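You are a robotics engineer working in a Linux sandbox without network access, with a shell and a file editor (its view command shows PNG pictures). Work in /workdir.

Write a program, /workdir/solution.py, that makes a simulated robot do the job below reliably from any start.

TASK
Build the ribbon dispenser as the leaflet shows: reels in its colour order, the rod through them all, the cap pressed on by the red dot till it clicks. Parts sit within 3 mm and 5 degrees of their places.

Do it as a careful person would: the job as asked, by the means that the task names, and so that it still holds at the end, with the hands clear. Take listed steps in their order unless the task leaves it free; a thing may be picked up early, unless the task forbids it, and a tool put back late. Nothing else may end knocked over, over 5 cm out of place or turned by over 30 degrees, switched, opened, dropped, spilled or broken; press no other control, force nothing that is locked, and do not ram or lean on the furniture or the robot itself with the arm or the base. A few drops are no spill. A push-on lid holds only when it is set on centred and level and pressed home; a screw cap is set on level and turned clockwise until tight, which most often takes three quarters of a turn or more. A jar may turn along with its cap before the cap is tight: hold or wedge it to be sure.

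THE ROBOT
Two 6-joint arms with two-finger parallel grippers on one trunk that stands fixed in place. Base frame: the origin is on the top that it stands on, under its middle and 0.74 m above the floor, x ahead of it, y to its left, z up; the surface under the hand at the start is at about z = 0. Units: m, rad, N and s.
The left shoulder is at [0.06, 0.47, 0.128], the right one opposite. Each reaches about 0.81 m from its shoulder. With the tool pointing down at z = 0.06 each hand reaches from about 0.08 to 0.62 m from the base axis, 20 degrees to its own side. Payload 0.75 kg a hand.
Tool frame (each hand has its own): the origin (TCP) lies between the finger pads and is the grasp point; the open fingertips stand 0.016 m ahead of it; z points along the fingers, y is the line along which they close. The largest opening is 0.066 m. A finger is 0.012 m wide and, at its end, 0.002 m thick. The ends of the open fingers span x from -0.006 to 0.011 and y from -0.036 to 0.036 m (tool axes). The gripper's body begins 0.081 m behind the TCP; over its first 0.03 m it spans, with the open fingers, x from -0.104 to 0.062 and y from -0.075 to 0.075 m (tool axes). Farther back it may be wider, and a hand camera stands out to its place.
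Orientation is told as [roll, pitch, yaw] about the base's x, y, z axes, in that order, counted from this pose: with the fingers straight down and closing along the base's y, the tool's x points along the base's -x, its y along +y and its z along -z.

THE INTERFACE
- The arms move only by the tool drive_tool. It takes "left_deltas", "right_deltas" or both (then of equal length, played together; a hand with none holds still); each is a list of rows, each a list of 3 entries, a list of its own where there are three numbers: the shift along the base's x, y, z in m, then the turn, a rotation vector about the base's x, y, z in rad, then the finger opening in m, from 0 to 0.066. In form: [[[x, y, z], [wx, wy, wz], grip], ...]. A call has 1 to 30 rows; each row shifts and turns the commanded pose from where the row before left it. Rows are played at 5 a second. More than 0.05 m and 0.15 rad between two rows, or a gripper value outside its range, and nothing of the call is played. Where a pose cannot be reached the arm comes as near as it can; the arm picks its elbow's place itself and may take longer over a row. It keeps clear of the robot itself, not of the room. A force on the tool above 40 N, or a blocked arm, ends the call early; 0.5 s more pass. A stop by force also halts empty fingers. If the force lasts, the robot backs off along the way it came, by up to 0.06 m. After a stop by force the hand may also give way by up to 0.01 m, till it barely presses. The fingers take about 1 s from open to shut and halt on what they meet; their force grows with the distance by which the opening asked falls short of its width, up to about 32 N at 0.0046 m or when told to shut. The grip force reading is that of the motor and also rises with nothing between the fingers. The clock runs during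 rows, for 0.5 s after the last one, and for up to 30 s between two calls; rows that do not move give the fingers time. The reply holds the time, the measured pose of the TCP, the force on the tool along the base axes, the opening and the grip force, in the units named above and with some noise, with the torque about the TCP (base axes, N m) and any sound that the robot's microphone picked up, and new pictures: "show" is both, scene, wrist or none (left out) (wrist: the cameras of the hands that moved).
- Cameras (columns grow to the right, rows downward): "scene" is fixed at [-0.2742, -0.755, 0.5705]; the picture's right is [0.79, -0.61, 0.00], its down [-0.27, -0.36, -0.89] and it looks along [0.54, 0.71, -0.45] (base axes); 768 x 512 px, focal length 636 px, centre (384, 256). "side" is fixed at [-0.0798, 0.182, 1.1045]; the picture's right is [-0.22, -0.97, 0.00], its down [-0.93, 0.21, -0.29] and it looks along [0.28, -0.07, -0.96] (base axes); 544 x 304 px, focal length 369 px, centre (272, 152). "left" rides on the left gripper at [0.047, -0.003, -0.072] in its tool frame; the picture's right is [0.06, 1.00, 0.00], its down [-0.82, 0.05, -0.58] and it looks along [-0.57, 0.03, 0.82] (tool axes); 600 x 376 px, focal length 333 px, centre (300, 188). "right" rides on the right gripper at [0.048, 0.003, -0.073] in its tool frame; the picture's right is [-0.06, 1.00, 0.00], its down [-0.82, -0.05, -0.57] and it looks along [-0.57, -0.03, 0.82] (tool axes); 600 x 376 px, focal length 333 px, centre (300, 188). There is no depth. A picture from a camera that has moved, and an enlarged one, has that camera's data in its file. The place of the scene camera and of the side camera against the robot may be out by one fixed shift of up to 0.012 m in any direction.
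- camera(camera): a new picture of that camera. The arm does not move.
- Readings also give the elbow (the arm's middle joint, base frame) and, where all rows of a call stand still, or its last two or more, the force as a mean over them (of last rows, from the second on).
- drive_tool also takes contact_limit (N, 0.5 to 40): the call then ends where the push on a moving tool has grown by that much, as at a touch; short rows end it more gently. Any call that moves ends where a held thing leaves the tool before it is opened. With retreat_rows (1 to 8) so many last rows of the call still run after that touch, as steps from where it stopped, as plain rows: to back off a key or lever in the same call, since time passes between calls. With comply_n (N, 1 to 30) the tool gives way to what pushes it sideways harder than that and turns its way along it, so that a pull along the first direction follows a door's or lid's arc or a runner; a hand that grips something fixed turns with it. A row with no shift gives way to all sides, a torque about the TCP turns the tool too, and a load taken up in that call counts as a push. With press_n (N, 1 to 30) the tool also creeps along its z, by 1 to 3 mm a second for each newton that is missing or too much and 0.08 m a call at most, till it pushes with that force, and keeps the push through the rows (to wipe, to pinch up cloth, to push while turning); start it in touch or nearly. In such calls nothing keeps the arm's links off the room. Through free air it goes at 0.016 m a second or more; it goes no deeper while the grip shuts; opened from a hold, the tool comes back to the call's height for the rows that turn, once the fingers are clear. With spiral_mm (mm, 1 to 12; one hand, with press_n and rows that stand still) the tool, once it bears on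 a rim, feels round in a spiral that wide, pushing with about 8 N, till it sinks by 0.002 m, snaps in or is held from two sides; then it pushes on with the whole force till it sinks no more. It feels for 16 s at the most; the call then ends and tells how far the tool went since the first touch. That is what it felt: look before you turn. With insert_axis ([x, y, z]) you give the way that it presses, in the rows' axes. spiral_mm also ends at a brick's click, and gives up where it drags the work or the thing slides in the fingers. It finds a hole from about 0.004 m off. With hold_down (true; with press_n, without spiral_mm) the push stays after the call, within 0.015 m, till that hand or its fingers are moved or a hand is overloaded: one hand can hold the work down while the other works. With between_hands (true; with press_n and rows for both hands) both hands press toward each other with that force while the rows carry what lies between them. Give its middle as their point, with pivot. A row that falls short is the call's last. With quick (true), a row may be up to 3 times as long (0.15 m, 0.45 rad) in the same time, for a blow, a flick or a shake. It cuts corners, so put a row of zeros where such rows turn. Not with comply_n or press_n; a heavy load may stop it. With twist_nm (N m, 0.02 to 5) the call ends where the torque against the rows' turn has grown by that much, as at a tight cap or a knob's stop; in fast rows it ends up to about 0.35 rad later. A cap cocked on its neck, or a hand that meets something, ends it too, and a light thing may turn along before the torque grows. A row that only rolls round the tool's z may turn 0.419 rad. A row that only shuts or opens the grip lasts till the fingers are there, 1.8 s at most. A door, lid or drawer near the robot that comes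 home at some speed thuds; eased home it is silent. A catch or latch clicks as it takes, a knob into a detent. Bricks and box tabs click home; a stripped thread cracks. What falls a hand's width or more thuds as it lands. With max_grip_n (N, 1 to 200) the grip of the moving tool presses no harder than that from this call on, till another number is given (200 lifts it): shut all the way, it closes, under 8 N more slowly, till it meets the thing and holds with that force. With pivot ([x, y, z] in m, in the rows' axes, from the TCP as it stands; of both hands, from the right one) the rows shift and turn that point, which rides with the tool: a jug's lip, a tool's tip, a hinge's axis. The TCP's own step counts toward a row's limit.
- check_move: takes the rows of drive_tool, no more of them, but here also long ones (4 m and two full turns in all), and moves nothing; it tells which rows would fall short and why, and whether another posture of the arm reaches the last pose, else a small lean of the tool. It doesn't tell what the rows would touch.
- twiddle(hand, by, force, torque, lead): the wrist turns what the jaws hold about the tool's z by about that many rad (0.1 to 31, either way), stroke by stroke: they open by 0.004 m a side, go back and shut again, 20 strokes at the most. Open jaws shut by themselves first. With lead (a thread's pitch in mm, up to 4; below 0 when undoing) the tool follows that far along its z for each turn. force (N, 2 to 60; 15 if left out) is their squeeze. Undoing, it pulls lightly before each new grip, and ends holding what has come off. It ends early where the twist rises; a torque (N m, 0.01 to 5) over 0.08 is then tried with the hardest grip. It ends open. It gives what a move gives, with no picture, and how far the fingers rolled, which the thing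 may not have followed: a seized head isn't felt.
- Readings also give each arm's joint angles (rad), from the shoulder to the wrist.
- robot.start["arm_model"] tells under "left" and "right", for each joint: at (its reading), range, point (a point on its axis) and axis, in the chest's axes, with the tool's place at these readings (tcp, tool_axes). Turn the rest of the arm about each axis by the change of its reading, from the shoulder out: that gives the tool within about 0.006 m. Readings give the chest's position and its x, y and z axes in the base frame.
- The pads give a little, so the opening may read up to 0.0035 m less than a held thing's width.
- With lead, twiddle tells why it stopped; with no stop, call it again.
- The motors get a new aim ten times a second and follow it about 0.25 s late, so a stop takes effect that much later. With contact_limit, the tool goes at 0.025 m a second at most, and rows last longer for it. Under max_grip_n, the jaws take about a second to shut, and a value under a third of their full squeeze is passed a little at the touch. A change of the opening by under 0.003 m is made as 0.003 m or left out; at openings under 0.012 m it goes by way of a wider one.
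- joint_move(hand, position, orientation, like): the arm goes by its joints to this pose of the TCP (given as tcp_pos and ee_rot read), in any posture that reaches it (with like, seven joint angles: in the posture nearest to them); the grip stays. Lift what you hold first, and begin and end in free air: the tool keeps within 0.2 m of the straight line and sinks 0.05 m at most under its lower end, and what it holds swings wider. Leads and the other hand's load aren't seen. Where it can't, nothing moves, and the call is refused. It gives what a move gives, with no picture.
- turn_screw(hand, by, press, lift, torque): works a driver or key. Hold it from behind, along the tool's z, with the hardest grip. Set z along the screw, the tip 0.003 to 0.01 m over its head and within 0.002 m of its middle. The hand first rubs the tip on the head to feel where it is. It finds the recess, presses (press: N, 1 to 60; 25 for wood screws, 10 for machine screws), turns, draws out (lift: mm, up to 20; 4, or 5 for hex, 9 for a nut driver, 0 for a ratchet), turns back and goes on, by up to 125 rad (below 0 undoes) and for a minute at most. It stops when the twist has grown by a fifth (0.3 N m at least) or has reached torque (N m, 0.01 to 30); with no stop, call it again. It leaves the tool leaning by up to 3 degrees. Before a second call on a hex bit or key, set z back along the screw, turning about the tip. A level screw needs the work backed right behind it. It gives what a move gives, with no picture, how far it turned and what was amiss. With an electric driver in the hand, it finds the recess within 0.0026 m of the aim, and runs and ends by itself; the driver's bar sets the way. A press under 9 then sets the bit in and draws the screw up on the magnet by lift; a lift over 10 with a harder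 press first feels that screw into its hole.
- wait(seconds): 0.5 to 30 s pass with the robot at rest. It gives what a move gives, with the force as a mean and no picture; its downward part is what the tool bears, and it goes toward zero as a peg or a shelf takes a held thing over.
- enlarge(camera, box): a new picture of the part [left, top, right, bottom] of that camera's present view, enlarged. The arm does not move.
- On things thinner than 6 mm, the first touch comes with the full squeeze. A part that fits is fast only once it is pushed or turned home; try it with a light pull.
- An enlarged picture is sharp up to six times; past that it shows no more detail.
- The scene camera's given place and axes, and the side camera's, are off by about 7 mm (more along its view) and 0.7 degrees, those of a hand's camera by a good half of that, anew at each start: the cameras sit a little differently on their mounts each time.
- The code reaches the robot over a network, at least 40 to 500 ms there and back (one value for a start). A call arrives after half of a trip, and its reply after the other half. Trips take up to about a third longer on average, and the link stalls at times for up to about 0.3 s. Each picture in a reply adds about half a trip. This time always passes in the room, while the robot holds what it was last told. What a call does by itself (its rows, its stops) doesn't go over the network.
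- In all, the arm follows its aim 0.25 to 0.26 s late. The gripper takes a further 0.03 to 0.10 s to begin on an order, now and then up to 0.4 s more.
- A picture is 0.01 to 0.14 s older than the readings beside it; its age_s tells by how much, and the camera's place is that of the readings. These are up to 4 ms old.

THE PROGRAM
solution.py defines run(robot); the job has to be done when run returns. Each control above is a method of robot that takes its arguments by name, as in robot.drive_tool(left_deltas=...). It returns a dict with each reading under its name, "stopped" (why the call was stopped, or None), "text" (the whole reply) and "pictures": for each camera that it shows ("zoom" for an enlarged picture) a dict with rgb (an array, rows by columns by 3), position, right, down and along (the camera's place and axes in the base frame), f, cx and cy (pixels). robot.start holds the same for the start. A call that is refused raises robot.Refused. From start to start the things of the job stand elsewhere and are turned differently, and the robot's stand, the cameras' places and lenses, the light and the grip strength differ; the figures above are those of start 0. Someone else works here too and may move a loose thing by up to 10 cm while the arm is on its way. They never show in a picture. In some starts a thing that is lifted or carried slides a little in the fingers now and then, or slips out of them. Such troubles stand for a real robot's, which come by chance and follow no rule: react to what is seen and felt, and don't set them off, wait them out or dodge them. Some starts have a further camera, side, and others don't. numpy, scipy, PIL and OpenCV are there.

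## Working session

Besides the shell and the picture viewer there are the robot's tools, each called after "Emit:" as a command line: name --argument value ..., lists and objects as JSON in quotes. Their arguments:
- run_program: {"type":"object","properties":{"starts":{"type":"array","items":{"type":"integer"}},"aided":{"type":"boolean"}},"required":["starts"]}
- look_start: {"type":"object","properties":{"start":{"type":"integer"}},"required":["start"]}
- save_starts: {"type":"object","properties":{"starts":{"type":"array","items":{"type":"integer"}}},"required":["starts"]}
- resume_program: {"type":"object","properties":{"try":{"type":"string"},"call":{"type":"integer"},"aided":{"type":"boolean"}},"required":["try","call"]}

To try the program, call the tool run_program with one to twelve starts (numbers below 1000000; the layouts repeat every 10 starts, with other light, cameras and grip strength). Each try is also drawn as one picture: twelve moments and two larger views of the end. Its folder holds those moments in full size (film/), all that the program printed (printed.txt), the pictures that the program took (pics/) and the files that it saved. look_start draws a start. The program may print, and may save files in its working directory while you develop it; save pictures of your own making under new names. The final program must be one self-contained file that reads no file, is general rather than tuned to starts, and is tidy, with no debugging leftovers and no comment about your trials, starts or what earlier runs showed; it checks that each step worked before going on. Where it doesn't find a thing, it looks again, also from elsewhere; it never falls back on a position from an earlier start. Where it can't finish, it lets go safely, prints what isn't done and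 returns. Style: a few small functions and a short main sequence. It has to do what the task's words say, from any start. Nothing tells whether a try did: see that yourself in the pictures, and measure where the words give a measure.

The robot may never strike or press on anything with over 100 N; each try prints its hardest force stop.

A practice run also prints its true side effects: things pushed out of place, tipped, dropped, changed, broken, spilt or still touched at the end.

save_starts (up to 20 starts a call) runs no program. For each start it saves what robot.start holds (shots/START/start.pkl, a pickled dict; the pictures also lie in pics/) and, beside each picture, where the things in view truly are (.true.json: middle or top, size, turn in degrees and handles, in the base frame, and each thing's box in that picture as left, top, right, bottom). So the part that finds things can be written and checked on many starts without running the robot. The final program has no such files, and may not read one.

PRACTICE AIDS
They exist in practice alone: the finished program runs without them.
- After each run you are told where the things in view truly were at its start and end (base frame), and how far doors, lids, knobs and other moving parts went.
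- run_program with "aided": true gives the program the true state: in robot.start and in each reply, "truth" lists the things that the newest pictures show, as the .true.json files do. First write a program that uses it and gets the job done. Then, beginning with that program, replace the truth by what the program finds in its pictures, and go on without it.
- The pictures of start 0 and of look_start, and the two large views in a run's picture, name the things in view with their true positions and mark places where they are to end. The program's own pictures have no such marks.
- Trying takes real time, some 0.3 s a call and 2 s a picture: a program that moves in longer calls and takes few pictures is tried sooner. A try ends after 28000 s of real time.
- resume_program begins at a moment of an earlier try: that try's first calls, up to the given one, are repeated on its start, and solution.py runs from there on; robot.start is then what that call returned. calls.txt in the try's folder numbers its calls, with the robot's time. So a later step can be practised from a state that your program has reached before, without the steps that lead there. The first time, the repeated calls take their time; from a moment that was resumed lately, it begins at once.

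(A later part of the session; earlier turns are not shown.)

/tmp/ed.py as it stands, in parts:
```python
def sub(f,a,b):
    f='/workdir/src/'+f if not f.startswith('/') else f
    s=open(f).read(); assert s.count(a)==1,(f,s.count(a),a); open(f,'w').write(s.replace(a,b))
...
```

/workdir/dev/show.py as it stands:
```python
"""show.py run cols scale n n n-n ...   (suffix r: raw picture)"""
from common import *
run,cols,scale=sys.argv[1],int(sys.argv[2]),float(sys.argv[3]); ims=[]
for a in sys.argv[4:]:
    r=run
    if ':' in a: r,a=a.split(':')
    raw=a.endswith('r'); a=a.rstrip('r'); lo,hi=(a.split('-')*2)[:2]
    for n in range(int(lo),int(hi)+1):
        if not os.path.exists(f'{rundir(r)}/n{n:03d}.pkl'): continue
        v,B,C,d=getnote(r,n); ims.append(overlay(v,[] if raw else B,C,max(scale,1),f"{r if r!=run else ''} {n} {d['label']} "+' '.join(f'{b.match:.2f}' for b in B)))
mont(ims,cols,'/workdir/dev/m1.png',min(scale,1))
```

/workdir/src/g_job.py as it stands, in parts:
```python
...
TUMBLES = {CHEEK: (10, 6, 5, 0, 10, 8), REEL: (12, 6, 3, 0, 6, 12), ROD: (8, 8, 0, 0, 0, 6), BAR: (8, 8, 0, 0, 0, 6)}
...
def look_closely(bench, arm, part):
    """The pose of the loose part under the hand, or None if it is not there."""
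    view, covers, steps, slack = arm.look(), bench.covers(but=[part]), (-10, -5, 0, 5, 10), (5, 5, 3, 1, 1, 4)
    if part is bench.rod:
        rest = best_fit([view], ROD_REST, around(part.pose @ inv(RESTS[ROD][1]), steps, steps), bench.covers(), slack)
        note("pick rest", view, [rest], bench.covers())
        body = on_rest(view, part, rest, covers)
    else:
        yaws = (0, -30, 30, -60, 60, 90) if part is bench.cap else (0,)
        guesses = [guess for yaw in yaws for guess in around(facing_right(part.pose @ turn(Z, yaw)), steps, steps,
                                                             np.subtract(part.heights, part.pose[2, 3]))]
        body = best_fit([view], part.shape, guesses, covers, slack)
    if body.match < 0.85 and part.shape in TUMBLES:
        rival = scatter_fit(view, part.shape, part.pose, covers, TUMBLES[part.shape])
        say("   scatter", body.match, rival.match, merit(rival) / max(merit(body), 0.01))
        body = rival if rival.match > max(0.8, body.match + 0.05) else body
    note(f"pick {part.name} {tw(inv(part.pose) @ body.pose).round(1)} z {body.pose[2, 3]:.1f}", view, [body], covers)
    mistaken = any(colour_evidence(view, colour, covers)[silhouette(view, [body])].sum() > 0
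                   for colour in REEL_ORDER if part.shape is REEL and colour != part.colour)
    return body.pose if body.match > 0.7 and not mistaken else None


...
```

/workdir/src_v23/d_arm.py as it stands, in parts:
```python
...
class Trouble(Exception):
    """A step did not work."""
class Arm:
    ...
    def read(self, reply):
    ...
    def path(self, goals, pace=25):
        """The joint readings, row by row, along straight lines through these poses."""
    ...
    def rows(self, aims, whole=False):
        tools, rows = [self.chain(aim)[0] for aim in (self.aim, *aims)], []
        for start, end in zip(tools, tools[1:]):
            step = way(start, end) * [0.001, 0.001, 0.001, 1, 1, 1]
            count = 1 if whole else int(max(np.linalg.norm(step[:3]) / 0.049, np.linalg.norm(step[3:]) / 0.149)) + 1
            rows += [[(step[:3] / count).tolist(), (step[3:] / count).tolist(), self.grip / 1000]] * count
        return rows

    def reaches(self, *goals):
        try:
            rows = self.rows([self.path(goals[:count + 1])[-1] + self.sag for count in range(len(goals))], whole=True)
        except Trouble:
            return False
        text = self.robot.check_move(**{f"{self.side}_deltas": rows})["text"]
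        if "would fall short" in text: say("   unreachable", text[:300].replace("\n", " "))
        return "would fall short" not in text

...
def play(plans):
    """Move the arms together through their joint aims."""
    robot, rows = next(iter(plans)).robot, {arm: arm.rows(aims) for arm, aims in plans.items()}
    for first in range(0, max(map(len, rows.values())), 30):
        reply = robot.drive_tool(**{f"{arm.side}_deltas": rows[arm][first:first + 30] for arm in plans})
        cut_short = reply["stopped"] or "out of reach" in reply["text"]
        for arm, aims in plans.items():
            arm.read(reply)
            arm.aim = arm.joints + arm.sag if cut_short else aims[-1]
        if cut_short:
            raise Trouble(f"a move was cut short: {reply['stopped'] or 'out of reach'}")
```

Emit:
run_program --starts '[127,6,7,8,9,10]' --aided true

```text
start 127: the program ran to its end; ended at 953 s after 584 calls; force stops 0; side effects: none; picture: runs/036_start127/film.png
truly, at the start (base frame, m): dispenser base middle [0.204, -0.039, 0.018], turned -83.0 degrees; dispenser cheek middle [0.232, -0.254, 0.043], turned -81.0 degrees; dispenser cheek middle [0.242, -0.313, 0.043], turned -81.0 degrees; red satin reel middle [0.233, 0.2, 0.038], turned -88.0 degrees; yellow satin reel middle [0.228, 0.32, 0.038], turned -88.0 degrees; green satin reel middle [0.235, 0.14, 0.038], turned -88.0 degrees; blue satin reel middle [0.23, 0.26, 0.038], turned -88.0 degrees; guide bar middle [0.258, -0.412, 0.024], turned -81.0 degrees; reel rod middle [0.085, 0.222, 0.024], turned -1.0 degrees; red rod cap middle [0.144, -0.329, 0.02], turned 101.0 degrees; leaflet middle [0.447, 0.036, 0.133], turned -97.0 degrees; reel cradle middle [0.231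, 0.23, 0.008], turned -88.0 degrees; orange overlock cone middle [0.53, 0.405, 0.051], turned -90.0 degrees; rod rest middle [0.086, 0.218, 0.012], turned -91.0 degrees; parts board middle [0.247, -0.348, 0.009], turned -81.0 degrees; cap rest middle [0.144, -0.329, 0.006], turned -79.0 degrees
truly, at the end (base frame, m): dispenser base middle [0.203, -0.044, 0.018], turned -84.0 degrees; dispenser cheek middle [0.221, -0.123, 0.042], turned -84.0 degrees; dispenser cheek middle [0.206, 0.036, 0.042], turned -84.0 degrees; red satin reel middle [0.207, 0.016, 0.048], turned -84.0 degrees; yellow satin reel middle [0.212, -0.024, 0.048], turned -84.0 degrees; green satin reel middle [0.216, -0.064, 0.048], turned -84.0 degrees; blue satin reel middle [0.219, -0.102, 0.048], turned -84.0 degrees; guide bar middle [0.277, -0.41, 0.027], turned -82.0 degrees; reel rod middle [0.213, -0.037, 0.048], turned 5.0 degrees; red rod cap middle [0.223, -0.141, 0.048], turned -174.0 degrees; parts board middle [0.247, -0.347, 0.009], turned -81.0 degrees; cap rest middle [0.144, -0.329, 0.006], turned -79.0 degrees; reel cradle middle [0.228, 0.23, 0.008], turned -88.0 degrees; orange overlock cone middle [0.53, 0.405, 0.051], turned -90.0 degrees; teal overlock cone middle [0.55, 0.48, 0.051], turned -90.0 degrees; rod rest middle [0.085, 0.207, 0.012], turned -90.0 degrees
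Trouble with the blue reel: TEST DROP
Trouble with the green reel: TEST DROP
Trouble with the yellow reel: TEST DROP
Trouble with the yellow reel: the left hand met something
Trouble with the red reel: TEST DROP
Trouble with the rod: TEST DROP
Trouble with the guide bar: TEST DROP
Trouble with the guide bar: the guide bar is not found
Trouble with the guide bar: the guide bar is not found
Trouble with the guide bar: the guide bar is not found
Trouble with the guide bar: the guide bar is not found
Not done: guide bar

start 6: the program ran to its end; ended at 640 s after 387 calls; force stops 0; side effects: none; picture: runs/036_start6/film.png
truly, at the start (base frame, m): dispenser base middle [0.181, 0.062, 0.018], turned -87.0 degrees; dispenser cheek middle [0.186, -0.1, 0.043], turned -91.0 degrees; dispenser cheek middle [0.184, -0.16, 0.043], turned -91.0 degrees; red satin reel middle [0.188, 0.317, 0.038], turned -101.0 degrees; yellow satin reel middle [0.211, 0.435, 0.038], turned -101.0 degrees; green satin reel middle [0.177, 0.258, 0.038], turned -101.0 degrees; blue satin reel middle [0.2, 0.376, 0.038], turned -101.0 degrees; guide bar middle [0.183, -0.26, 0.024], turned -91.0 degrees; reel rod middle [0.01, 0.242, 0.024], turned 7.0 degrees; red rod cap middle [0.098, -0.172, 0.02], turned 127.0 degrees; reel cradle middle [0.194, 0.347, 0.008], turned -101.0 degrees; orange overlock cone middle [0.53, 0.505, 0.051], turned -90.0 degrees; parts board middle [0.184, -0.195, 0.009], turned -91.0 degrees; teal overlock cone middle [0.55, 0.58, 0.051], turned -90.0 degrees
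truly, at the end (base frame, m): dispenser base middle [0.181, 0.065, 0.018], turned -88.0 degrees; dispenser cheek middle [0.193, -0.014, 0.042], turned -89.0 degrees; dispenser cheek middle [0.188, 0.145, 0.042], turned -89.0 degrees; red satin reel middle [0.187, 0.318, 0.038], turned -101.0 degrees; yellow satin reel middle [0.235, 0.487, 0.021], turned 88.0 degrees; green satin reel middle [0.191, 0.044, 0.048], turned -88.0 degrees; blue satin reel middle [0.193, 0.004, 0.048], turned -88.0 degrees; guide bar middle [0.182, -0.26, 0.024], turned -91.0 degrees; reel rod middle [0.01, 0.242, 0.024], turned 7.0 degrees; red rod cap middle [0.098, -0.172, 0.02], turned 127.0 degrees; reel cradle middle [0.193, 0.347, 0.008], turned -101.0 degrees; orange overlock cone middle [0.53, 0.505, 0.051], turned -90.0 degrees; parts board middle [0.183, -0.195, 0.009], turned -91.0 degrees; teal overlock cone middle [0.55, 0.58, 0.051], turned -90.0 degrees; cap rest middle [0.098, -0.172, 0.006], turned -53.0 degrees; rod rest middle [0.011, 0.237, 0.012], turned -83.0 degrees
Trouble with the cheek: TEST DROP
Trouble with the blue reel: TEST DROP
Trouble with the green reel: TEST DROP
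Trouble with the yellow reel: TEST DROP
Trouble with the yellow reel: the yellow reel is not found
Trouble with the yellow reel: the yellow reel is not found
Trouble with the yellow reel: the yellow reel is not found
Trouble with the yellow reel: the yellow reel is not found
Not done: yellow reel, red reel, rod, cap, guide bar

start 7: the program ran to its end; ended at 847 s after 435 calls; force stops 0; side effects: none; picture: runs/036_start7/film.png
truly, at the start (base frame, m): dispenser base middle [0.204, -0.039, 0.018], turned -83.0 degrees; dispenser cheek middle [0.232, -0.254, 0.043], turned -81.0 degrees; dispenser cheek middle [0.242, -0.313, 0.043], turned -81.0 degrees; red satin reel middle [0.233, 0.2, 0.038], turned -88.0 degrees; yellow satin reel middle [0.228, 0.32, 0.038], turned -88.0 degrees; green satin reel middle [0.235, 0.14, 0.038], turned -88.0 degrees; blue satin reel middle [0.23, 0.26, 0.038], turned -88.0 degrees; guide bar middle [0.258, -0.412, 0.024], turned -81.0 degrees; reel rod middle [0.085, 0.223, 0.024], turned -1.0 degrees; red rod cap middle [0.144, -0.329, 0.02], turned 101.0 degrees; leaflet middle [0.447, 0.036, 0.133], turned -97.0 degrees; orange overlock cone middle [0.53, 0.405, 0.051], turned -90.0 degrees; reel cradle middle [0.231, 0.23, 0.008], turned -88.0 degrees; teal overlock cone middle [0.55, 0.48, 0.051], turned -90.0 degrees; rod rest middle [0.086, 0.218, 0.012], turned -91.0 degrees; parts board middle [0.247, -0.347, 0.009], turned -81.0 degrees
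truly, at the end (base frame, m): dispenser base middle [0.204, -0.039, 0.018], turned -83.0 degrees; dispenser cheek middle [0.232, -0.254, 0.043], turned -81.0 degrees; dispenser cheek middle [0.243, -0.325, 0.033], turned -81.0 degrees; red satin reel middle [0.233, 0.2, 0.038], turned -88.0 degrees; yellow satin reel middle [0.228, 0.32, 0.038], turned -88.0 degrees; green satin reel middle [0.235, 0.14, 0.038], turned -88.0 degrees; blue satin reel middle [0.23, 0.26, 0.038], turned -88.0 degrees; guide bar middle [0.258, -0.412, 0.024], turned -81.0 degrees; reel rod middle [0.085, 0.223, 0.024], turned -1.0 degrees; red rod cap middle [0.144, -0.329, 0.02], turned 101.0 degrees; parts board middle [0.248, -0.347, 0.009], turned -81.0 degrees; cap rest middle [0.144, -0.329, 0.006], turned -79.0 degrees; reel cradle middle [0.231, 0.23, 0.008], turned -88.0 degrees; orange overlock cone middle [0.53, 0.405, 0.051], turned -90.0 degrees; teal overlock cone middle [0.55, 0.48, 0.051], turned -90.0 degrees; rod rest middle [0.086, 0.218, 0.012], turned -91.0 degrees
Trouble with the cheek: TEST DROP
Trouble with the cheek: the cheek is not where it was seen
Trouble with the cheek: the cheek is not where it was seen
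Trouble with the cheek: the cheek is not where it was seen
Trouble with the cheek: the cheek is not where it was seen
Not done: cheek, blue reel, green reel, yellow reel, red reel, rod, cap, guide bar

start 8: the program ran to its end; ended at 1118 s after 631 calls; force stops 0; side effects: none; picture: runs/036_start8/film.png
truly, at the start (base frame, m): dispenser base middle [0.143, 0.023, 0.018], turned -75.0 degrees; dispenser cheek middle [0.201, -0.144, 0.043], turned -95.0 degrees; dispenser cheek middle [0.195, -0.204, 0.043], turned -95.0 degrees; red satin reel middle [0.23, 0.293, 0.038], turned -90.0 degrees; yellow satin reel middle [0.231, 0.413, 0.038], turned -90.0 degrees; green satin reel middle [0.23, 0.233, 0.038], turned -90.0 degrees; blue satin reel middle [0.231, 0.353, 0.038], turned -90.0 degrees; guide bar middle [0.187, -0.304, 0.024], turned -95.0 degrees; reel rod middle [0.008, 0.249, 0.024], turned -28.0 degrees; red rod cap middle [0.035, -0.22, 0.02], turned 71.0 degrees; orange overlock cone middle [0.53, 0.505, 0.051], turned -90.0 degrees; reel cradle middle [0.23, 0.323, 0.008], turned -90.0 degrees; teal overlock cone middle [0.55, 0.58, 0.051], turned -90.0 degrees; parts board middle [0.192, -0.239, 0.009], turned -95.0 degrees
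truly, at the end (base frame, m): dispenser base middle [0.144, 0.018, 0.018], turned -75.0 degrees; dispenser cheek middle [0.133, 0.098, 0.042], turned -75.0 degrees; dispenser cheek middle [0.173, -0.056, 0.042], turned -75.0 degrees; red satin reel middle [0.138, 0.077, 0.048], turned -75.0 degrees; yellow satin reel middle [0.149, 0.038, 0.048], turned -75.0 degrees; green satin reel middle [0.158, 0.001, 0.048], turned -75.0 degrees; blue satin reel middle [0.169, -0.038, 0.048], turned -76.0 degrees; guide bar middle [0.105, 0.008, 0.027], turned -75.0 degrees; reel rod middle [0.152, 0.026, 0.048], turned 15.0 degrees; red rod cap middle [0.178, -0.075, 0.048], turned -166.0 degrees; reel cradle middle [0.228, 0.323, 0.008], turned -91.0 degrees; parts board middle [0.192, -0.239, 0.009], turned -95.0 degrees; orange overlock cone middle [0.53, 0.505, 0.051], turned -90.0 degrees; cap rest middle [0.035, -0.22, 0.006], turned -109.0 degrees; rod rest middle [0.004, 0.245, 0.012], turned -120.0 degrees; teal overlock cone middle [0.55, 0.58, 0.051], turned -90.0 degrees
Trouble with the green reel: TEST DROP
Trouble with the yellow reel: TEST DROP
Trouble with the red reel: TEST DROP
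Trouble with the rod: TEST DROP
Trouble with the guide bar: TEST DROP
Trouble with the guide bar: the guide bar is not where it was seen
Done.

start 9: the program ran to its end; ended at 792 s after 446 calls; force stops 0; side effects: none; picture: runs/036_start9/film.png
truly, at the start (base frame, m): dispenser base middle [0.206, 0.063, 0.018], turned -101.0 degrees; dispenser cheek middle [0.268, -0.128, 0.043], turned -123.0 degrees; dispenser cheek middle [0.236, -0.178, 0.043], turned -123.0 degrees; red satin reel middle [0.236, 0.311, 0.038], turned -104.0 degrees; yellow satin reel middle [0.265, 0.427, 0.038], turned -104.0 degrees; green satin reel middle [0.222, 0.252, 0.038], turned -104.0 degrees; blue satin reel middle [0.25, 0.369, 0.038], turned -104.0 degrees; guide bar middle [0.182, -0.262, 0.024], turned -123.0 degrees; reel rod middle [0.058, 0.201, 0.024], turned 23.0 degrees; red rod cap middle [0.062, -0.232, 0.02], turned 58.0 degrees; reel cradle middle [0.243, 0.34, 0.008], turned -104.0 degrees; orange overlock cone middle [0.53, 0.505, 0.051], turned -90.0 degrees; parts board middle [0.217, -0.208, 0.009], turned -123.0 degrees; leaflet middle [0.452, 0.094, 0.133], turned -88.0 degrees; teal overlock cone middle [0.55, 0.58, 0.051], turned -90.0 degrees; rod rest middle [0.061, 0.197, 0.012], turned -67.0 degrees
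truly, at the end (base frame, m): dispenser base middle [0.206, 0.062, 0.018], turned -101.0 degrees; dispenser cheek middle [0.2, -0.019, 0.042], turned -101.0 degrees; dispenser cheek middle [0.231, 0.138, 0.042], turned -101.0 degrees; red satin reel middle [0.227, 0.118, 0.048], turned -101.0 degrees; yellow satin reel middle [0.219, 0.078, 0.048], turned -101.0 degrees; green satin reel middle [0.211, 0.039, 0.048], turned -101.0 degrees; blue satin reel middle [0.203, 0.0, 0.048], turned -101.0 degrees; guide bar middle [0.167, 0.069, 0.027], turned -101.0 degrees; reel rod middle [0.217, 0.065, 0.048], turned -11.0 degrees; red rod cap middle [0.196, -0.037, 0.048], turned -11.0 degrees; reel cradle middle [0.24, 0.341, 0.008], turned -104.0 degrees; orange overlock cone middle [0.53, 0.505, 0.051], turned -90.0 degrees; parts board middle [0.217, -0.207, 0.009], turned -123.0 degrees; cap rest middle [0.062, -0.233, 0.006], turned -122.0 degrees; teal overlock cone middle [0.55, 0.58, 0.051], turned -90.0 degrees; rod rest middle [0.062, 0.198, 0.012], turned -68.0 degrees
Trouble with the green reel: TEST DROP
Trouble with the yellow reel: TEST DROP
Trouble with the rod: TEST DROP
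Trouble with the guide bar: TEST DROP
Done.

start 10: the program ran to its end; ended at 672 s after 373 calls; force stops 0; side effects: none; picture: runs/036_start10/film.png
truly, at the start (base frame, m): dispenser base middle [0.202, 0.037, 0.018], turned -94.0 degrees; dispenser cheek middle [0.211, -0.124, 0.043], turned -104.0 degrees; dispenser cheek middle [0.196, -0.182, 0.043], turned -104.0 degrees; red satin reel middle [0.249, 0.284, 0.038], turned -61.0 degrees; yellow satin reel middle [0.19, 0.389, 0.038], turned -61.0 degrees; green satin reel middle [0.278, 0.232, 0.038], turned -61.0 degrees; blue satin reel middle [0.219, 0.336, 0.038], turned -61.0 degrees; guide bar middle [0.171, -0.279, 0.024], turned -104.0 degrees; reel rod middle [0.029, 0.167, 0.024], turned 10.0 degrees; red rod cap middle [-0.001, -0.175, 0.02], turned 123.0 degrees; leaflet middle [0.47, 0.051, 0.133], turned -88.0 degrees; parts board middle [0.188, -0.216, 0.009], turned -104.0 degrees; orange overlock cone middle [0.53, 0.505, 0.051], turned -90.0 degrees; rod rest middle [0.03, 0.163, 0.012], turned -80.0 degrees; reel cradle middle [0.234, 0.31, 0.008], turned -61.0 degrees; teal overlock cone middle [0.55, 0.58, 0.051], turned -90.0 degrees
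truly, at the end (base frame, m): dispenser base middle [0.202, 0.033, 0.018], turned -95.0 degrees; dispenser cheek middle [0.205, -0.048, 0.042], turned -95.0 degrees; dispenser cheek middle [0.218, 0.112, 0.042], turned -95.0 degrees; red satin reel middle [0.217, 0.092, 0.048], turned -95.0 degrees; yellow satin reel middle [0.214, 0.052, 0.048], turned -95.0 degrees; green satin reel middle [0.21, 0.012, 0.048], turned -95.0 degrees; blue satin reel middle [0.206, -0.03, 0.048], turned -95.0 degrees; guide bar middle [0.171, -0.279, 0.024], turned -104.0 degrees; reel rod middle [-0.001, 0.16, 0.021], turned -145.0 degrees; red rod cap middle [-0.001, -0.175, 0.02], turned 123.0 degrees; reel cradle middle [0.234, 0.31, 0.008], turned -61.0 degrees; parts board middle [0.187, -0.216, 0.009], turned -104.0 degrees; orange overlock cone middle [0.53, 0.505, 0.051], turned -90.0 degrees; teal overlock cone middle [0.55, 0.58, 0.051], turned -90.0 degrees; rod rest middle [0.031, 0.163, 0.012], turned -80.0 degrees
Trouble with the blue reel: TEST DROP
Trouble with the red reel: TEST DROP
Trouble with the rod: TEST DROP
Trouble with the rod: the rod is not found
Trouble with the rod: the rod is not found
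Trouble with the rod: the rod is not found
Trouble with the rod: the rod is not found
Not done: rod, cap, guide bar
```

```bash
cd /workdir && for s in 127 8 10; do echo == $s; tac runs/036_start$s/log.txt | awk '{print} /TEST DROP/{exit}' | tac | head -14 | cut -c1-170; done; grep -B12 -A3 "met something" runs/036_start127/log.txt | cut -c1-170; grep -h scatter runs/036*/log.txt | cut -c1-80
```

```text
== 127
[c490 t765 p93] TROUBLE guide bar TEST DROP
[c495 t771 p93] hold (0, 0, 13.5) 5 0 margin 10
[c498 t775 p98]    scatter 0.54 0.56 1.14
[c498 t775 p98] #160 pick guide bar [-2.5 12.4  2.6  0.1  0.3 -0.2] z 26.6 ['BAR 0.54/125 [-2.5  2.4  2.6  0.1  0.3 -0.2]']
[c502 t787 p100] #161 rest ['BOARD 0.58/154 [ 0.1 -0.3  1.2 -0.6 -0.7  0.2]']
[c502 t787 p100] #162 guide bar []
[c505 t793 p102] #163 rest ['BOARD 0.57/195 [ 0.6  0.   1.3 -0.1 -0.7 -0.1]']
[c505 t793 p102] #164 guide bar []
[c508 t800 p105] #165 rest ['BOARD 0.90/137 [-0.7 -0.5  1.1  2.9  1.8  1. ]']
[c508 t800 p105] #166 guide bar ['BAR 0.36/61 [ 4.4  1.5  0.  -0.   0.  -1. ]']
[c513 t810 p105] #167 rest []
[c513 t810 p105] #168 guide bar []
[c516 t815 p105] #169 rest []
[c516 t815 p105] #170 guide bar []
== 8
[c491 t924 p117] TROUBLE guide bar TEST DROP
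[c496 t931 p117]    unreachable right hand would fall short: row 13 (row 13: the arm would meet the robot's body; short by 0.004 m and 0.0 rad; no clear posture reaches t
[c497 t931 p117]    unreachable right hand would fall short: row 11, 12, 13 (row 11: the arm would meet the robot's body; short by 0.003 m and 0.0 rad; no clear posture r
[c498 t931 p117] hold (0, 0, 13.5) 12 0 margin 10
[c501 t936 p122]    scatter 0.67 0.68 1.02
[c501 t936 p122] #150 pick guide bar [ 1.3  2.6  1.5 -0.3  1.1  0.2] z 25.5 ['BAR 0.67/115 [ 1.3  2.6  1.5 -0.3  1.1  0.2]']
[c505 t949 p125] #151 rest ['BOARD 0.89/191 [-0.1  0.  -0.3  0.   0.1 -0. ]']
[c505 t949 p125] #152 guide bar ['BAR 0.77/83 [-0.3  7.7  0.1 -0.5  0.  -1.4]']
[c506 t949 p125]    unreachable right hand would fall short: row 13 (row 13: the arm would meet the robot's body; short by 0.012 m and 0.0 rad; no clear posture reaches t
[c507 t949 p126]    unreachable right hand would fall short: row 11, 13 (row 11: the arm would meet the robot's body; short by 0.023 m and 0.0 rad; no clear posture reach
[c508 t949 p126]    unreachable right hand would fall short: row 13 (row 13: the arm would meet the robot's body; short by 0.012 m and 0.0 rad; no clear posture reaches t
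[c509 t949 p126]    unreachable right hand would fall short: row 11, 13 (row 11: the arm would meet the robot's body; short by 0.027 m and 0.0 rad; no clear posture reach
[c510 t949 p126]    unreachable right hand would fall short: row 13 (row 13: the arm would meet the robot's body; short by 0.012 m and 0.0 rad; no clear posture reaches t
[c511 t949 p126]    unreachable right hand would fall short: row 11, 13 (row 11: the arm would meet the robot's body; short by 0.023 m and 0.0 rad; no clear posture reach
== 10
[c285 t489 p60] TROUBLE rod TEST DROP
[c290 t495 p60] hold (52, 0, 6) 15 0 margin 10
[c293 t498 p61] #95 pick rest ['ROD_REST 0.90/190 [ 2.7  4.2  0.6 -0.2 -0.2  2. ]']
[c293 t498 p65]    scatter 0.22 0.57 2.47
[c293 t498 p65] #96 pick rod [ 178.2    3.     1.     0.3   -0.3 -177.4] z 25.0 ['ROD 0.22/171 [-4.7 -0.6  0.1  0.   0.   0.6]']
[c296 t509 p67] #97 rest ['ROD_REST 0.66/118 [-0.6  0.1  1.7  1.2  0.1 -0. ]']
[c296 t509 p67] #98 rod []
[c299 t515 p69] #99 rest ['ROD_REST 0.63/137 [ 0.3 -0.4  1.8 -1.3 -0.1  0. ]']
[c299 t515 p69] #100 rod []
[c302 t521 p71] #101 rest ['ROD_REST 0.64/138 [ 0.  -0.1  0.2 -0.4  0.3 -0. ]']
[c302 t521 p71] #102 rod []
[c305 t528 p73] #103 rest ['ROD_REST 0.97/107 [ 0.1  0.4 -0.5  0.1 -0.1 -0. ]']
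[c305 t528 p73] #104 rod ['ROD 0.45/65 [-0.  -1.7  0.1 -0.   0.   0. ]']
[c308 t534 p76] #105 rest ['ROD_REST 0.93/144 [ 0.1 -0.2  0.8  0.  -0.3 -0.1]']
[c192 t320 p33] placed green reel 0.97 [-0.02  0.15  0.17 -0.13 -0.37  0.19]
[c192 t320 p33] STEP 4 call 192
[c193 t320 p33] hold (0, 0, 3) 20 0 margin 10
[c197 t329 p33] #65 pick yellow reel [-2.9 -1.3  0.2 -0.1  0.   0.6] z 39.5 ['REEL 0.95/355 [-2.9 -1.3  0.2 -0.1  0.   0.6]']
[c201 t335 p33] grip 54.2 [-1.03  0.19 -0.28 -0.18 -0.22  0.32]
[c206 t345 p33] TROUBLE yellow reel TEST DROP
[c209 t347 p34] hold (0, 0, 3) 20 0 margin 10
[c211 t349 p43]    scatter 0.3 0.43 1.39
[c211 t349 p43] #66 pick yellow reel [20.4 -0.5 -7.2  0.1 -0.5 -1.4] z 30.8 ['REEL 0.30/312 [10.4 -0.5 -7.2  0.1 -0.5 -1.4]']
[c214 t363 p43] #67 yellow reel ['REEL 0.99/113 [ 0.2 -0.1 -0.6  0.  -0.3  0.1]']
[c215 t363 p43] hold (0, 0, 3) 20 0 margin 10
[c218 t368 p43] #68 pick yellow reel [ 0.7 -0.7 -7.7 -0.3  1.3 -0.4] z 29.0 ['REEL 0.91/336 [ 0.7 -0.7 -7.7 -0.3  1.3 -0.4]']
[c221 t374 p44] TROUBLE yellow reel the left hand met something
[c226 t380 p44] hold (0, 0, 3) 20 0 margin 10
[c228 t382 p44] #69 pick yellow reel [ 0.1  2.  -0.4  0.1  0.1 -0. ] z 28.6 ['REEL 0.91/349 [ 0.1  2.  -0.4  0.1  0.1 -0. ]']
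[c232 t389 p44] grip 54.7 [-0.83 -0.39  0.13 -0.31  0.1  -0.3 ]
[c23 t46 p12]    scatter 0.84 0.85 1.0
[c77 t138 p22]    scatter 0.78 0.78 1.01
[c233 t396 p53]    scatter 0.26 0.37 1.29
[c293 t498 p65]    scatter 0.22 0.57 2.47
[c21 t41 p11]    scatter 0.82 0.82 1.01
[c211 t349 p43]    scatter 0.3 0.43 1.39
[c268 t442 p54]    scatter 0.28 0.35 1.24
[c498 t775 p98]    scatter 0.54 0.56 1.14
[c18 t38 p10]    scatter 0.75 0.75 1.01
[c35 t68 p15]    scatter 0.8 0.81 1.01
[c85 t154 p26]    scatter 0.8 0.81 1.01
[c176 t301 p56]    scatter 0.75 0.93 1.25
[c307 t498 p86]    scatter 0.23 0.39 1.59
[c41 t72 p10]    scatter 0.42 0.55 1.31
[c50 t91 p16]    scatter 0.39 0.55 1.37
[c74 t139 p26]    scatter 0.36 0.54 1.41
[c97 t186 p36]    scatter 0.39 0.51 1.31
[c123 t236 p46]    scatter 0.42 0.54 1.26
[c150 t287 p55]    scatter 0.4 0.52 1.25
[c175 t335 p65]    scatter 0.44 0.53 1.18
[c201 t386 p74]    scatter 0.41 0.55 1.31
[c226 t434 p83]    scatter 0.39 0.53 1.3
[c250 t481 p92]    scatter 0.42 0.54 1.27
[c277 t531 p100]    scatter 0.38 0.61 1.35
[c302 t579 p109]    scatter 0.42 0.59 1.38
[c312 t598 p114]    scatter 0.38 0.59 1.48
[c334 t642 p123]    scatter 0.39 0.55 1.31
[c359 t691 p133]    scatter 0.38 0.56 1.44
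[c370 t712 p138]    scatter 0.39 0.63 1.39
[c393 t758 p147]    scatter 0.4 0.53 1.29
[c402 t776 p152]    scatter 0.38 0.58 1.41
[c424 t820 p161]    scatter 0.4 0.55 1.27
[c433 t838 p166]    scatter 0.38 0.57 1.44
[c18 t44 p14]    scatter 0.79 0.8 1.02
[c50 t111 p23]    scatter 0.73 0.74 1.0
[c197 t387 p50]    scatter 0.65 0.94 1.41
[c501 t936 p122]    scatter 0.67 0.68 1.02
[c523 t966 p135]    scatter 0.76 0.83 1.1
[c541 t983 p145]    scatter 0.74 0.77 1.01
[c557 t999 p154]    scatter 0.81 0.78 0.98
[c581 t1022 p167]    scatter 0.45 0.66 1.48
[c604 t1057 p179]    scatter 0.84 0.85 1.01
[c20 t41 p10]    scatter 0.83 0.84 1.0
[c65 t122 p21]    scatter 0.82 0.82 1.0
[c191 t348 p57]    scatter 0.82 0.92 1.12
```

```bash
cd /workdir/dev && python3 show.py 036_start127 3 1 160 161 165r 036_start10:96 036_start10:97 036_start8:150 036_start6:68r 036_start6:69r 036_start7:8; tac ../runs/036_start8/log.txt | awk '{print} /TEST DROP/{exit}' | tac | grep -v unreach | cut -c1-170 | sed -n 4,40p
```

```text
[c501 t936 p122] #150 pick guide bar [ 1.3  2.6  1.5 -0.3  1.1  0.2] z 25.5 ['BAR 0.67/115 [ 1.3  2.6  1.5 -0.3  1.1  0.2]']
[c505 t949 p125] #151 rest ['BOARD 0.89/191 [-0.1  0.  -0.3  0.   0.1 -0. ]']
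[c505 t949 p125] #152 guide bar ['BAR 0.77/83 [-0.3  7.7  0.1 -0.5  0.  -1.4]']
[c519 t949 p128] hold (40, 0, 13.5) -5 0 margin 10
[c523 t966 p135]    scatter 0.76 0.83 1.1
[c523 t966 p135] #153 pick guide bar [14.8 21.5 -0.8  5.4 -1.3  0.3] z 21.2 ['BAR 0.83/177 [-2.9 -6.9 -0.2  1.  -0.5 -0.4]']
[c539 t966 p138] hold (40, 0, 13.5) -10 0 margin 10
[c541 t983 p145]    scatter 0.74 0.77 1.01
[c541 t983 p145] #154 pick guide bar [ 6.   0.   8.9 -0.4 -2.  -0.1] z 30.2 ['BAR 0.74/169 [ 6.   0.   8.9 -0.4 -2.  -0.1]']
[c555 t983 p148] hold (40, 0, 13.5) -5 0 margin 10
[c557 t999 p154]    scatter 0.81 0.78 0.98
[c557 t999 p154] #155 pick guide bar [21.   0.   3.4 -0.2 -1.1  0.1] z 34.5 ['BAR 0.81/142 [11.   5.   9.5 -0.2 -1.1  0.1]']
[c578 t999 p159] hold (40, 0, 13.5) 5 -26 margin 10
[c581 t1022 p167]    scatter 0.45 0.66 1.48
[c581 t1022 p167] #156 pick guide bar [ -1.3   9.1 -10.9  -1.1   0.3   4. ] z 24.2 ['BAR 0.45/215 [-1.3 -0.9 -0.4 -1.1  0.3  4. ]']
[c581 t1022 p167] TROUBLE guide bar the guide bar is not where it was seen
[c586 t1039 p170] #157 rest ['BOARD 0.87/260 [ 0.  -0.   0.1 -0.1  0.  -0. ]']
[c586 t1039 p170] #158 guide bar ['BAR 0.84/113 [ 0.1  7.3 -0.  -2.  -0.  -1.1]']
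[c600 t1039 p173] hold (40, 0, 13.5) -5 0 margin 10
[c604 t1057 p179]    scatter 0.84 0.85 1.01
[c604 t1057 p179] #159 pick guide bar [-0.3  2.2  1.8  0.3  0.4  0.2] z 25.9 ['BAR 0.84/172 [-0.3  2.2  1.8  0.3  0.4  0.2]']
[c607 t1069 p179] grip 16.8 [ 0.91 -0.04 -0.39  0.01 -0.01  0.01]
[c612 t1081 p180] #160 sight [ 2.2 -0.5 -0.9 -0.5 -0.5 -0.2] ['BASE 0.81/153 [ 0.4  0.4 -0.4 -0.3 -0.1 -0.2]', 'CHEEK 1.00/48', 'CHEEK 0.92/5', 'REEL 1.00/71', 'REEL 0.99
[c612 t1081 p180]    learn left [ 2.84 -0.68 -1.32 -0.47 -0.46 -0.26] chi 6.76
[c613 t1081 p180] #161 sight [0.5 0.9 1.1 0.1 0.2 0.3] ['BASE 0.90/52 [0.5 0.9 1.1 0.1 0.2 0.3]', 'CHEEK 0.92/34', 'CHEEK 1.00/43', 'REEL 0.93/63', 'REEL 0.00/0', 'REEL 1
[c613 t1081 p180]    learn right [ 1.52  1.01  0.45 -0.12 -0.19  0.08] chi 4.93
[c613 t1081 p180] #162 measure guide bar [-0.4  0.3 -1.  -0.  -0.4 -0.2] ['BAR 0.94/267 [-0.4  0.3 -1.  -0.  -0.4 -0.2]']
[c613 t1081 p180] #163 measure guide bar [-0.4  0.3 -1.  -0.  -0.4 -0.2] ['BAR 0.94/267 [-0.4  0.3 -1.  -0.  -0.4 -0.2]']
[c613 t1081 p180]    truth guide bar est-true [ 4.95 -3.13 -0.03] yaw -76.0 tilt 1 est pitch 0.5
[c616 t1086 p180] #164 sight [ 0.3  0.1 -1.1  0.3 -0.4 -0.2] ['BASE 0.91/111 [ 0.3  1.3 -1.  -0.2  0.   0.1]', 'CHEEK 0.98/47', 'CHEEK 0.00/0', 'REEL 0.99/83', 'REEL 0.99
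[c616 t1086 p180]    learn left [ 1.    0.56 -0.82  0.09 -0.57 -0.15] chi 3.72
[c617 t1086 p180] #165 sight [ 0.3  0.6  1.   0.1  0.3 -0.2] ['BASE 0.91/67 [ 0.3  0.6  1.   0.1  0.3 -0.2]', 'CHEEK 0.97/22', 'CHEEK 1.00/34', 'REEL 0.97/39', 'REEL 0.97
[c617 t1086 p180]    learn right [ 0.85  1.06  0.29  0.19 -0.23 -0.31] chi 4.22
[c617 t1086 p180] #166 measure guide bar [-0.   0.   0.1 -0.   0.1 -0. ] ['BAR 0.93/260 [-0.   0.   0.1 -0.   0.1 -0. ]']
[c617 t1086 p180] #167 measure guide bar [-0.   0.   0.1 -0.   0.1 -0. ] ['BAR 0.93/260 [-0.   0.   0.1 -0.   0.1 -0. ]']
[c617 t1086 p181]    truth guide bar est-true [ 4.58 -2.8  -0.84] yaw -76.0 tilt 1 est pitch 0.19
[c617 t1086 p181] line up guide bar [ 0.  0. 17.] [ 0.23 -0.13  0.04 -0.27  0.03  0.15] in hand [-41.57  -0.34  10.77 179.83   0.4    7.34]
```

View /workdir/dev/m1.png

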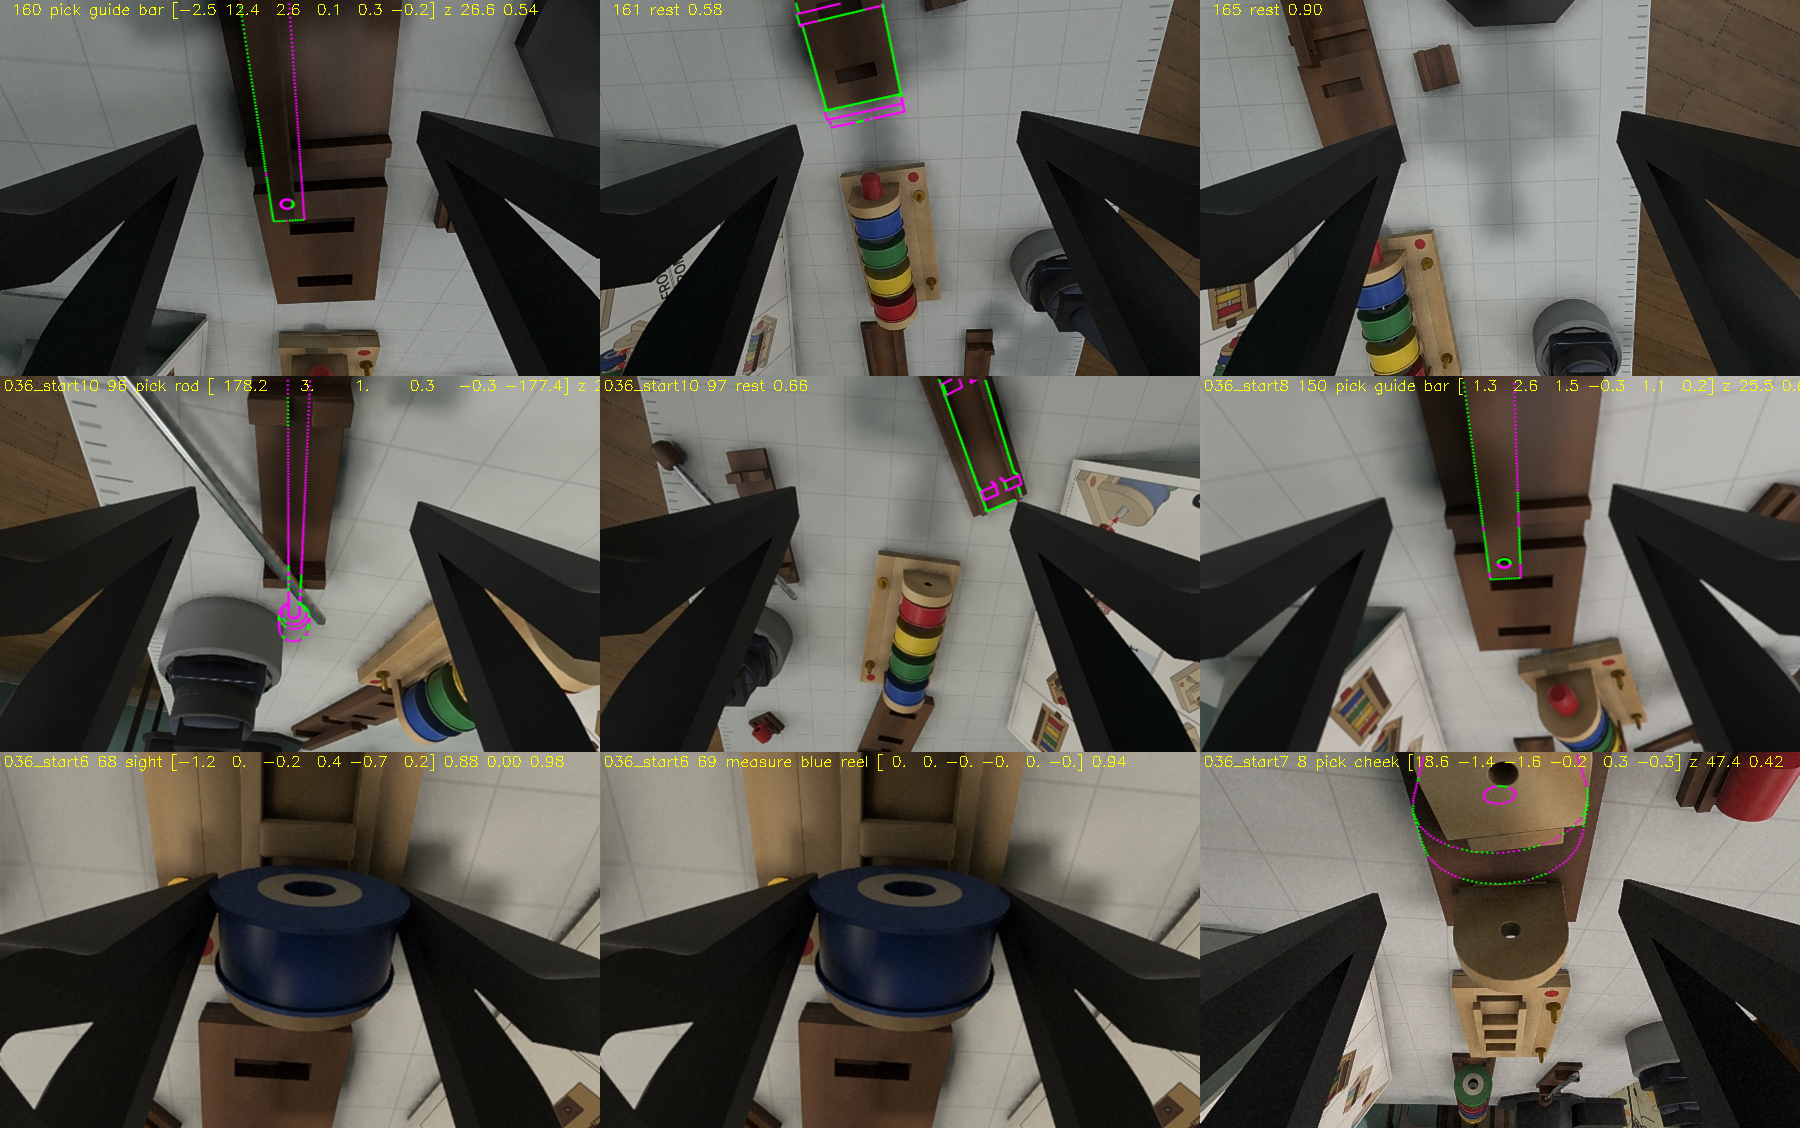

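```bash
cd /workdir && python3 - <<'E'
exec(open('/tmp/ed.py').read())
sub('g_job.py',"if body.match < 0.85 and part.shape in TUMBLES:","if body.match < 0.8 and part.shape in TUMBLES:")
sub('g_job.py',"rival.match > max(0.8, body.match + 0.05)","rival.match > max(0.78, body.match + 0.15)")
sub('d_arm.py','''            rows = self.rows([self.path(goals[:count + 1])[-1] + self.sag for count in range(len(goals))], whole=True)
        except Trouble:
            return False
        text = self.robot.check_move(**{f"{self.side}_deltas": rows})["text"]
''','''            rows = self.rows([self.path(goals[:count + 1])[-1] + self.sag for count in range(len(goals))], whole=True)
            text = self.robot.check_move(**{f"{self.side}_deltas": rows})["text"]
        except (Trouble, self.robot.Refused):
            return False
''')
sub('d_arm.py','''        reply = robot.drive_tool(**{f"{arm.side}_deltas": rows[arm][first:first + 30] for arm in plans})
''','''        try:
            reply = robot.drive_tool(**{f"{arm.side}_deltas": rows[arm][first:first + 30] for arm in plans})
        except robot.Refused as refusal:
            raise Trouble(f"a move was refused: {refusal}") from refusal
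''')
E
grep -h "pick guide bar" runs/0{26,27,29,33,34}_start*/log.txt | grep -oE "BAR [0-9.]+" | sort | awk '{printf "%s ", $2}'; echo; dev/build.sh; rm -rf src_v24; cp -r src src_v24; cat dev/summ.py
```

```text
0.75 0.81 0.83 0.84 0.84 0.85 0.86 0.86 0.86 0.87 0.87 0.87 0.87 0.87 0.87 0.88 0.89 0.89 0.89 0.89 0.89 0.89 0.89 0.90 0.90 0.90 0.90 0.91 0.91 0.91 0.92 0.92 0.92 0.92 0.92 0.92 0.93 0.93 0.93 0.94 0.95 0.95 0.95 0.95 0.95 0.96 0.96 0.97 0.98 
1435 solution.py
import sys,glob,re
for d in sorted(glob.glob('/workdir/runs/%s_*'%sys.argv[1]),key=lambda d:int(d.split('start')[-1])):
    L=open(d+'/log.txt').read().splitlines()
    n=lambda w:sum(w in l for l in L)
    ent={k:n('entered '+k) for k in ('cheek','rod','cap','guide')}; ent['reel']=sum('entered' in l and 'reel' in l for l in L)
    print(d.split('/')[-1],L[-1].split(']')[0]+']',ent,'press',n('] press'))
    for l in L:
        if 'TROUBLE' in l or ('<<' in l and 'snap' not in l): print('    ',l[:int(sys.argv[2]) if len(sys.argv)>2 else 150])
grep: runs/027_start*/log.txt: No such file or directory
```

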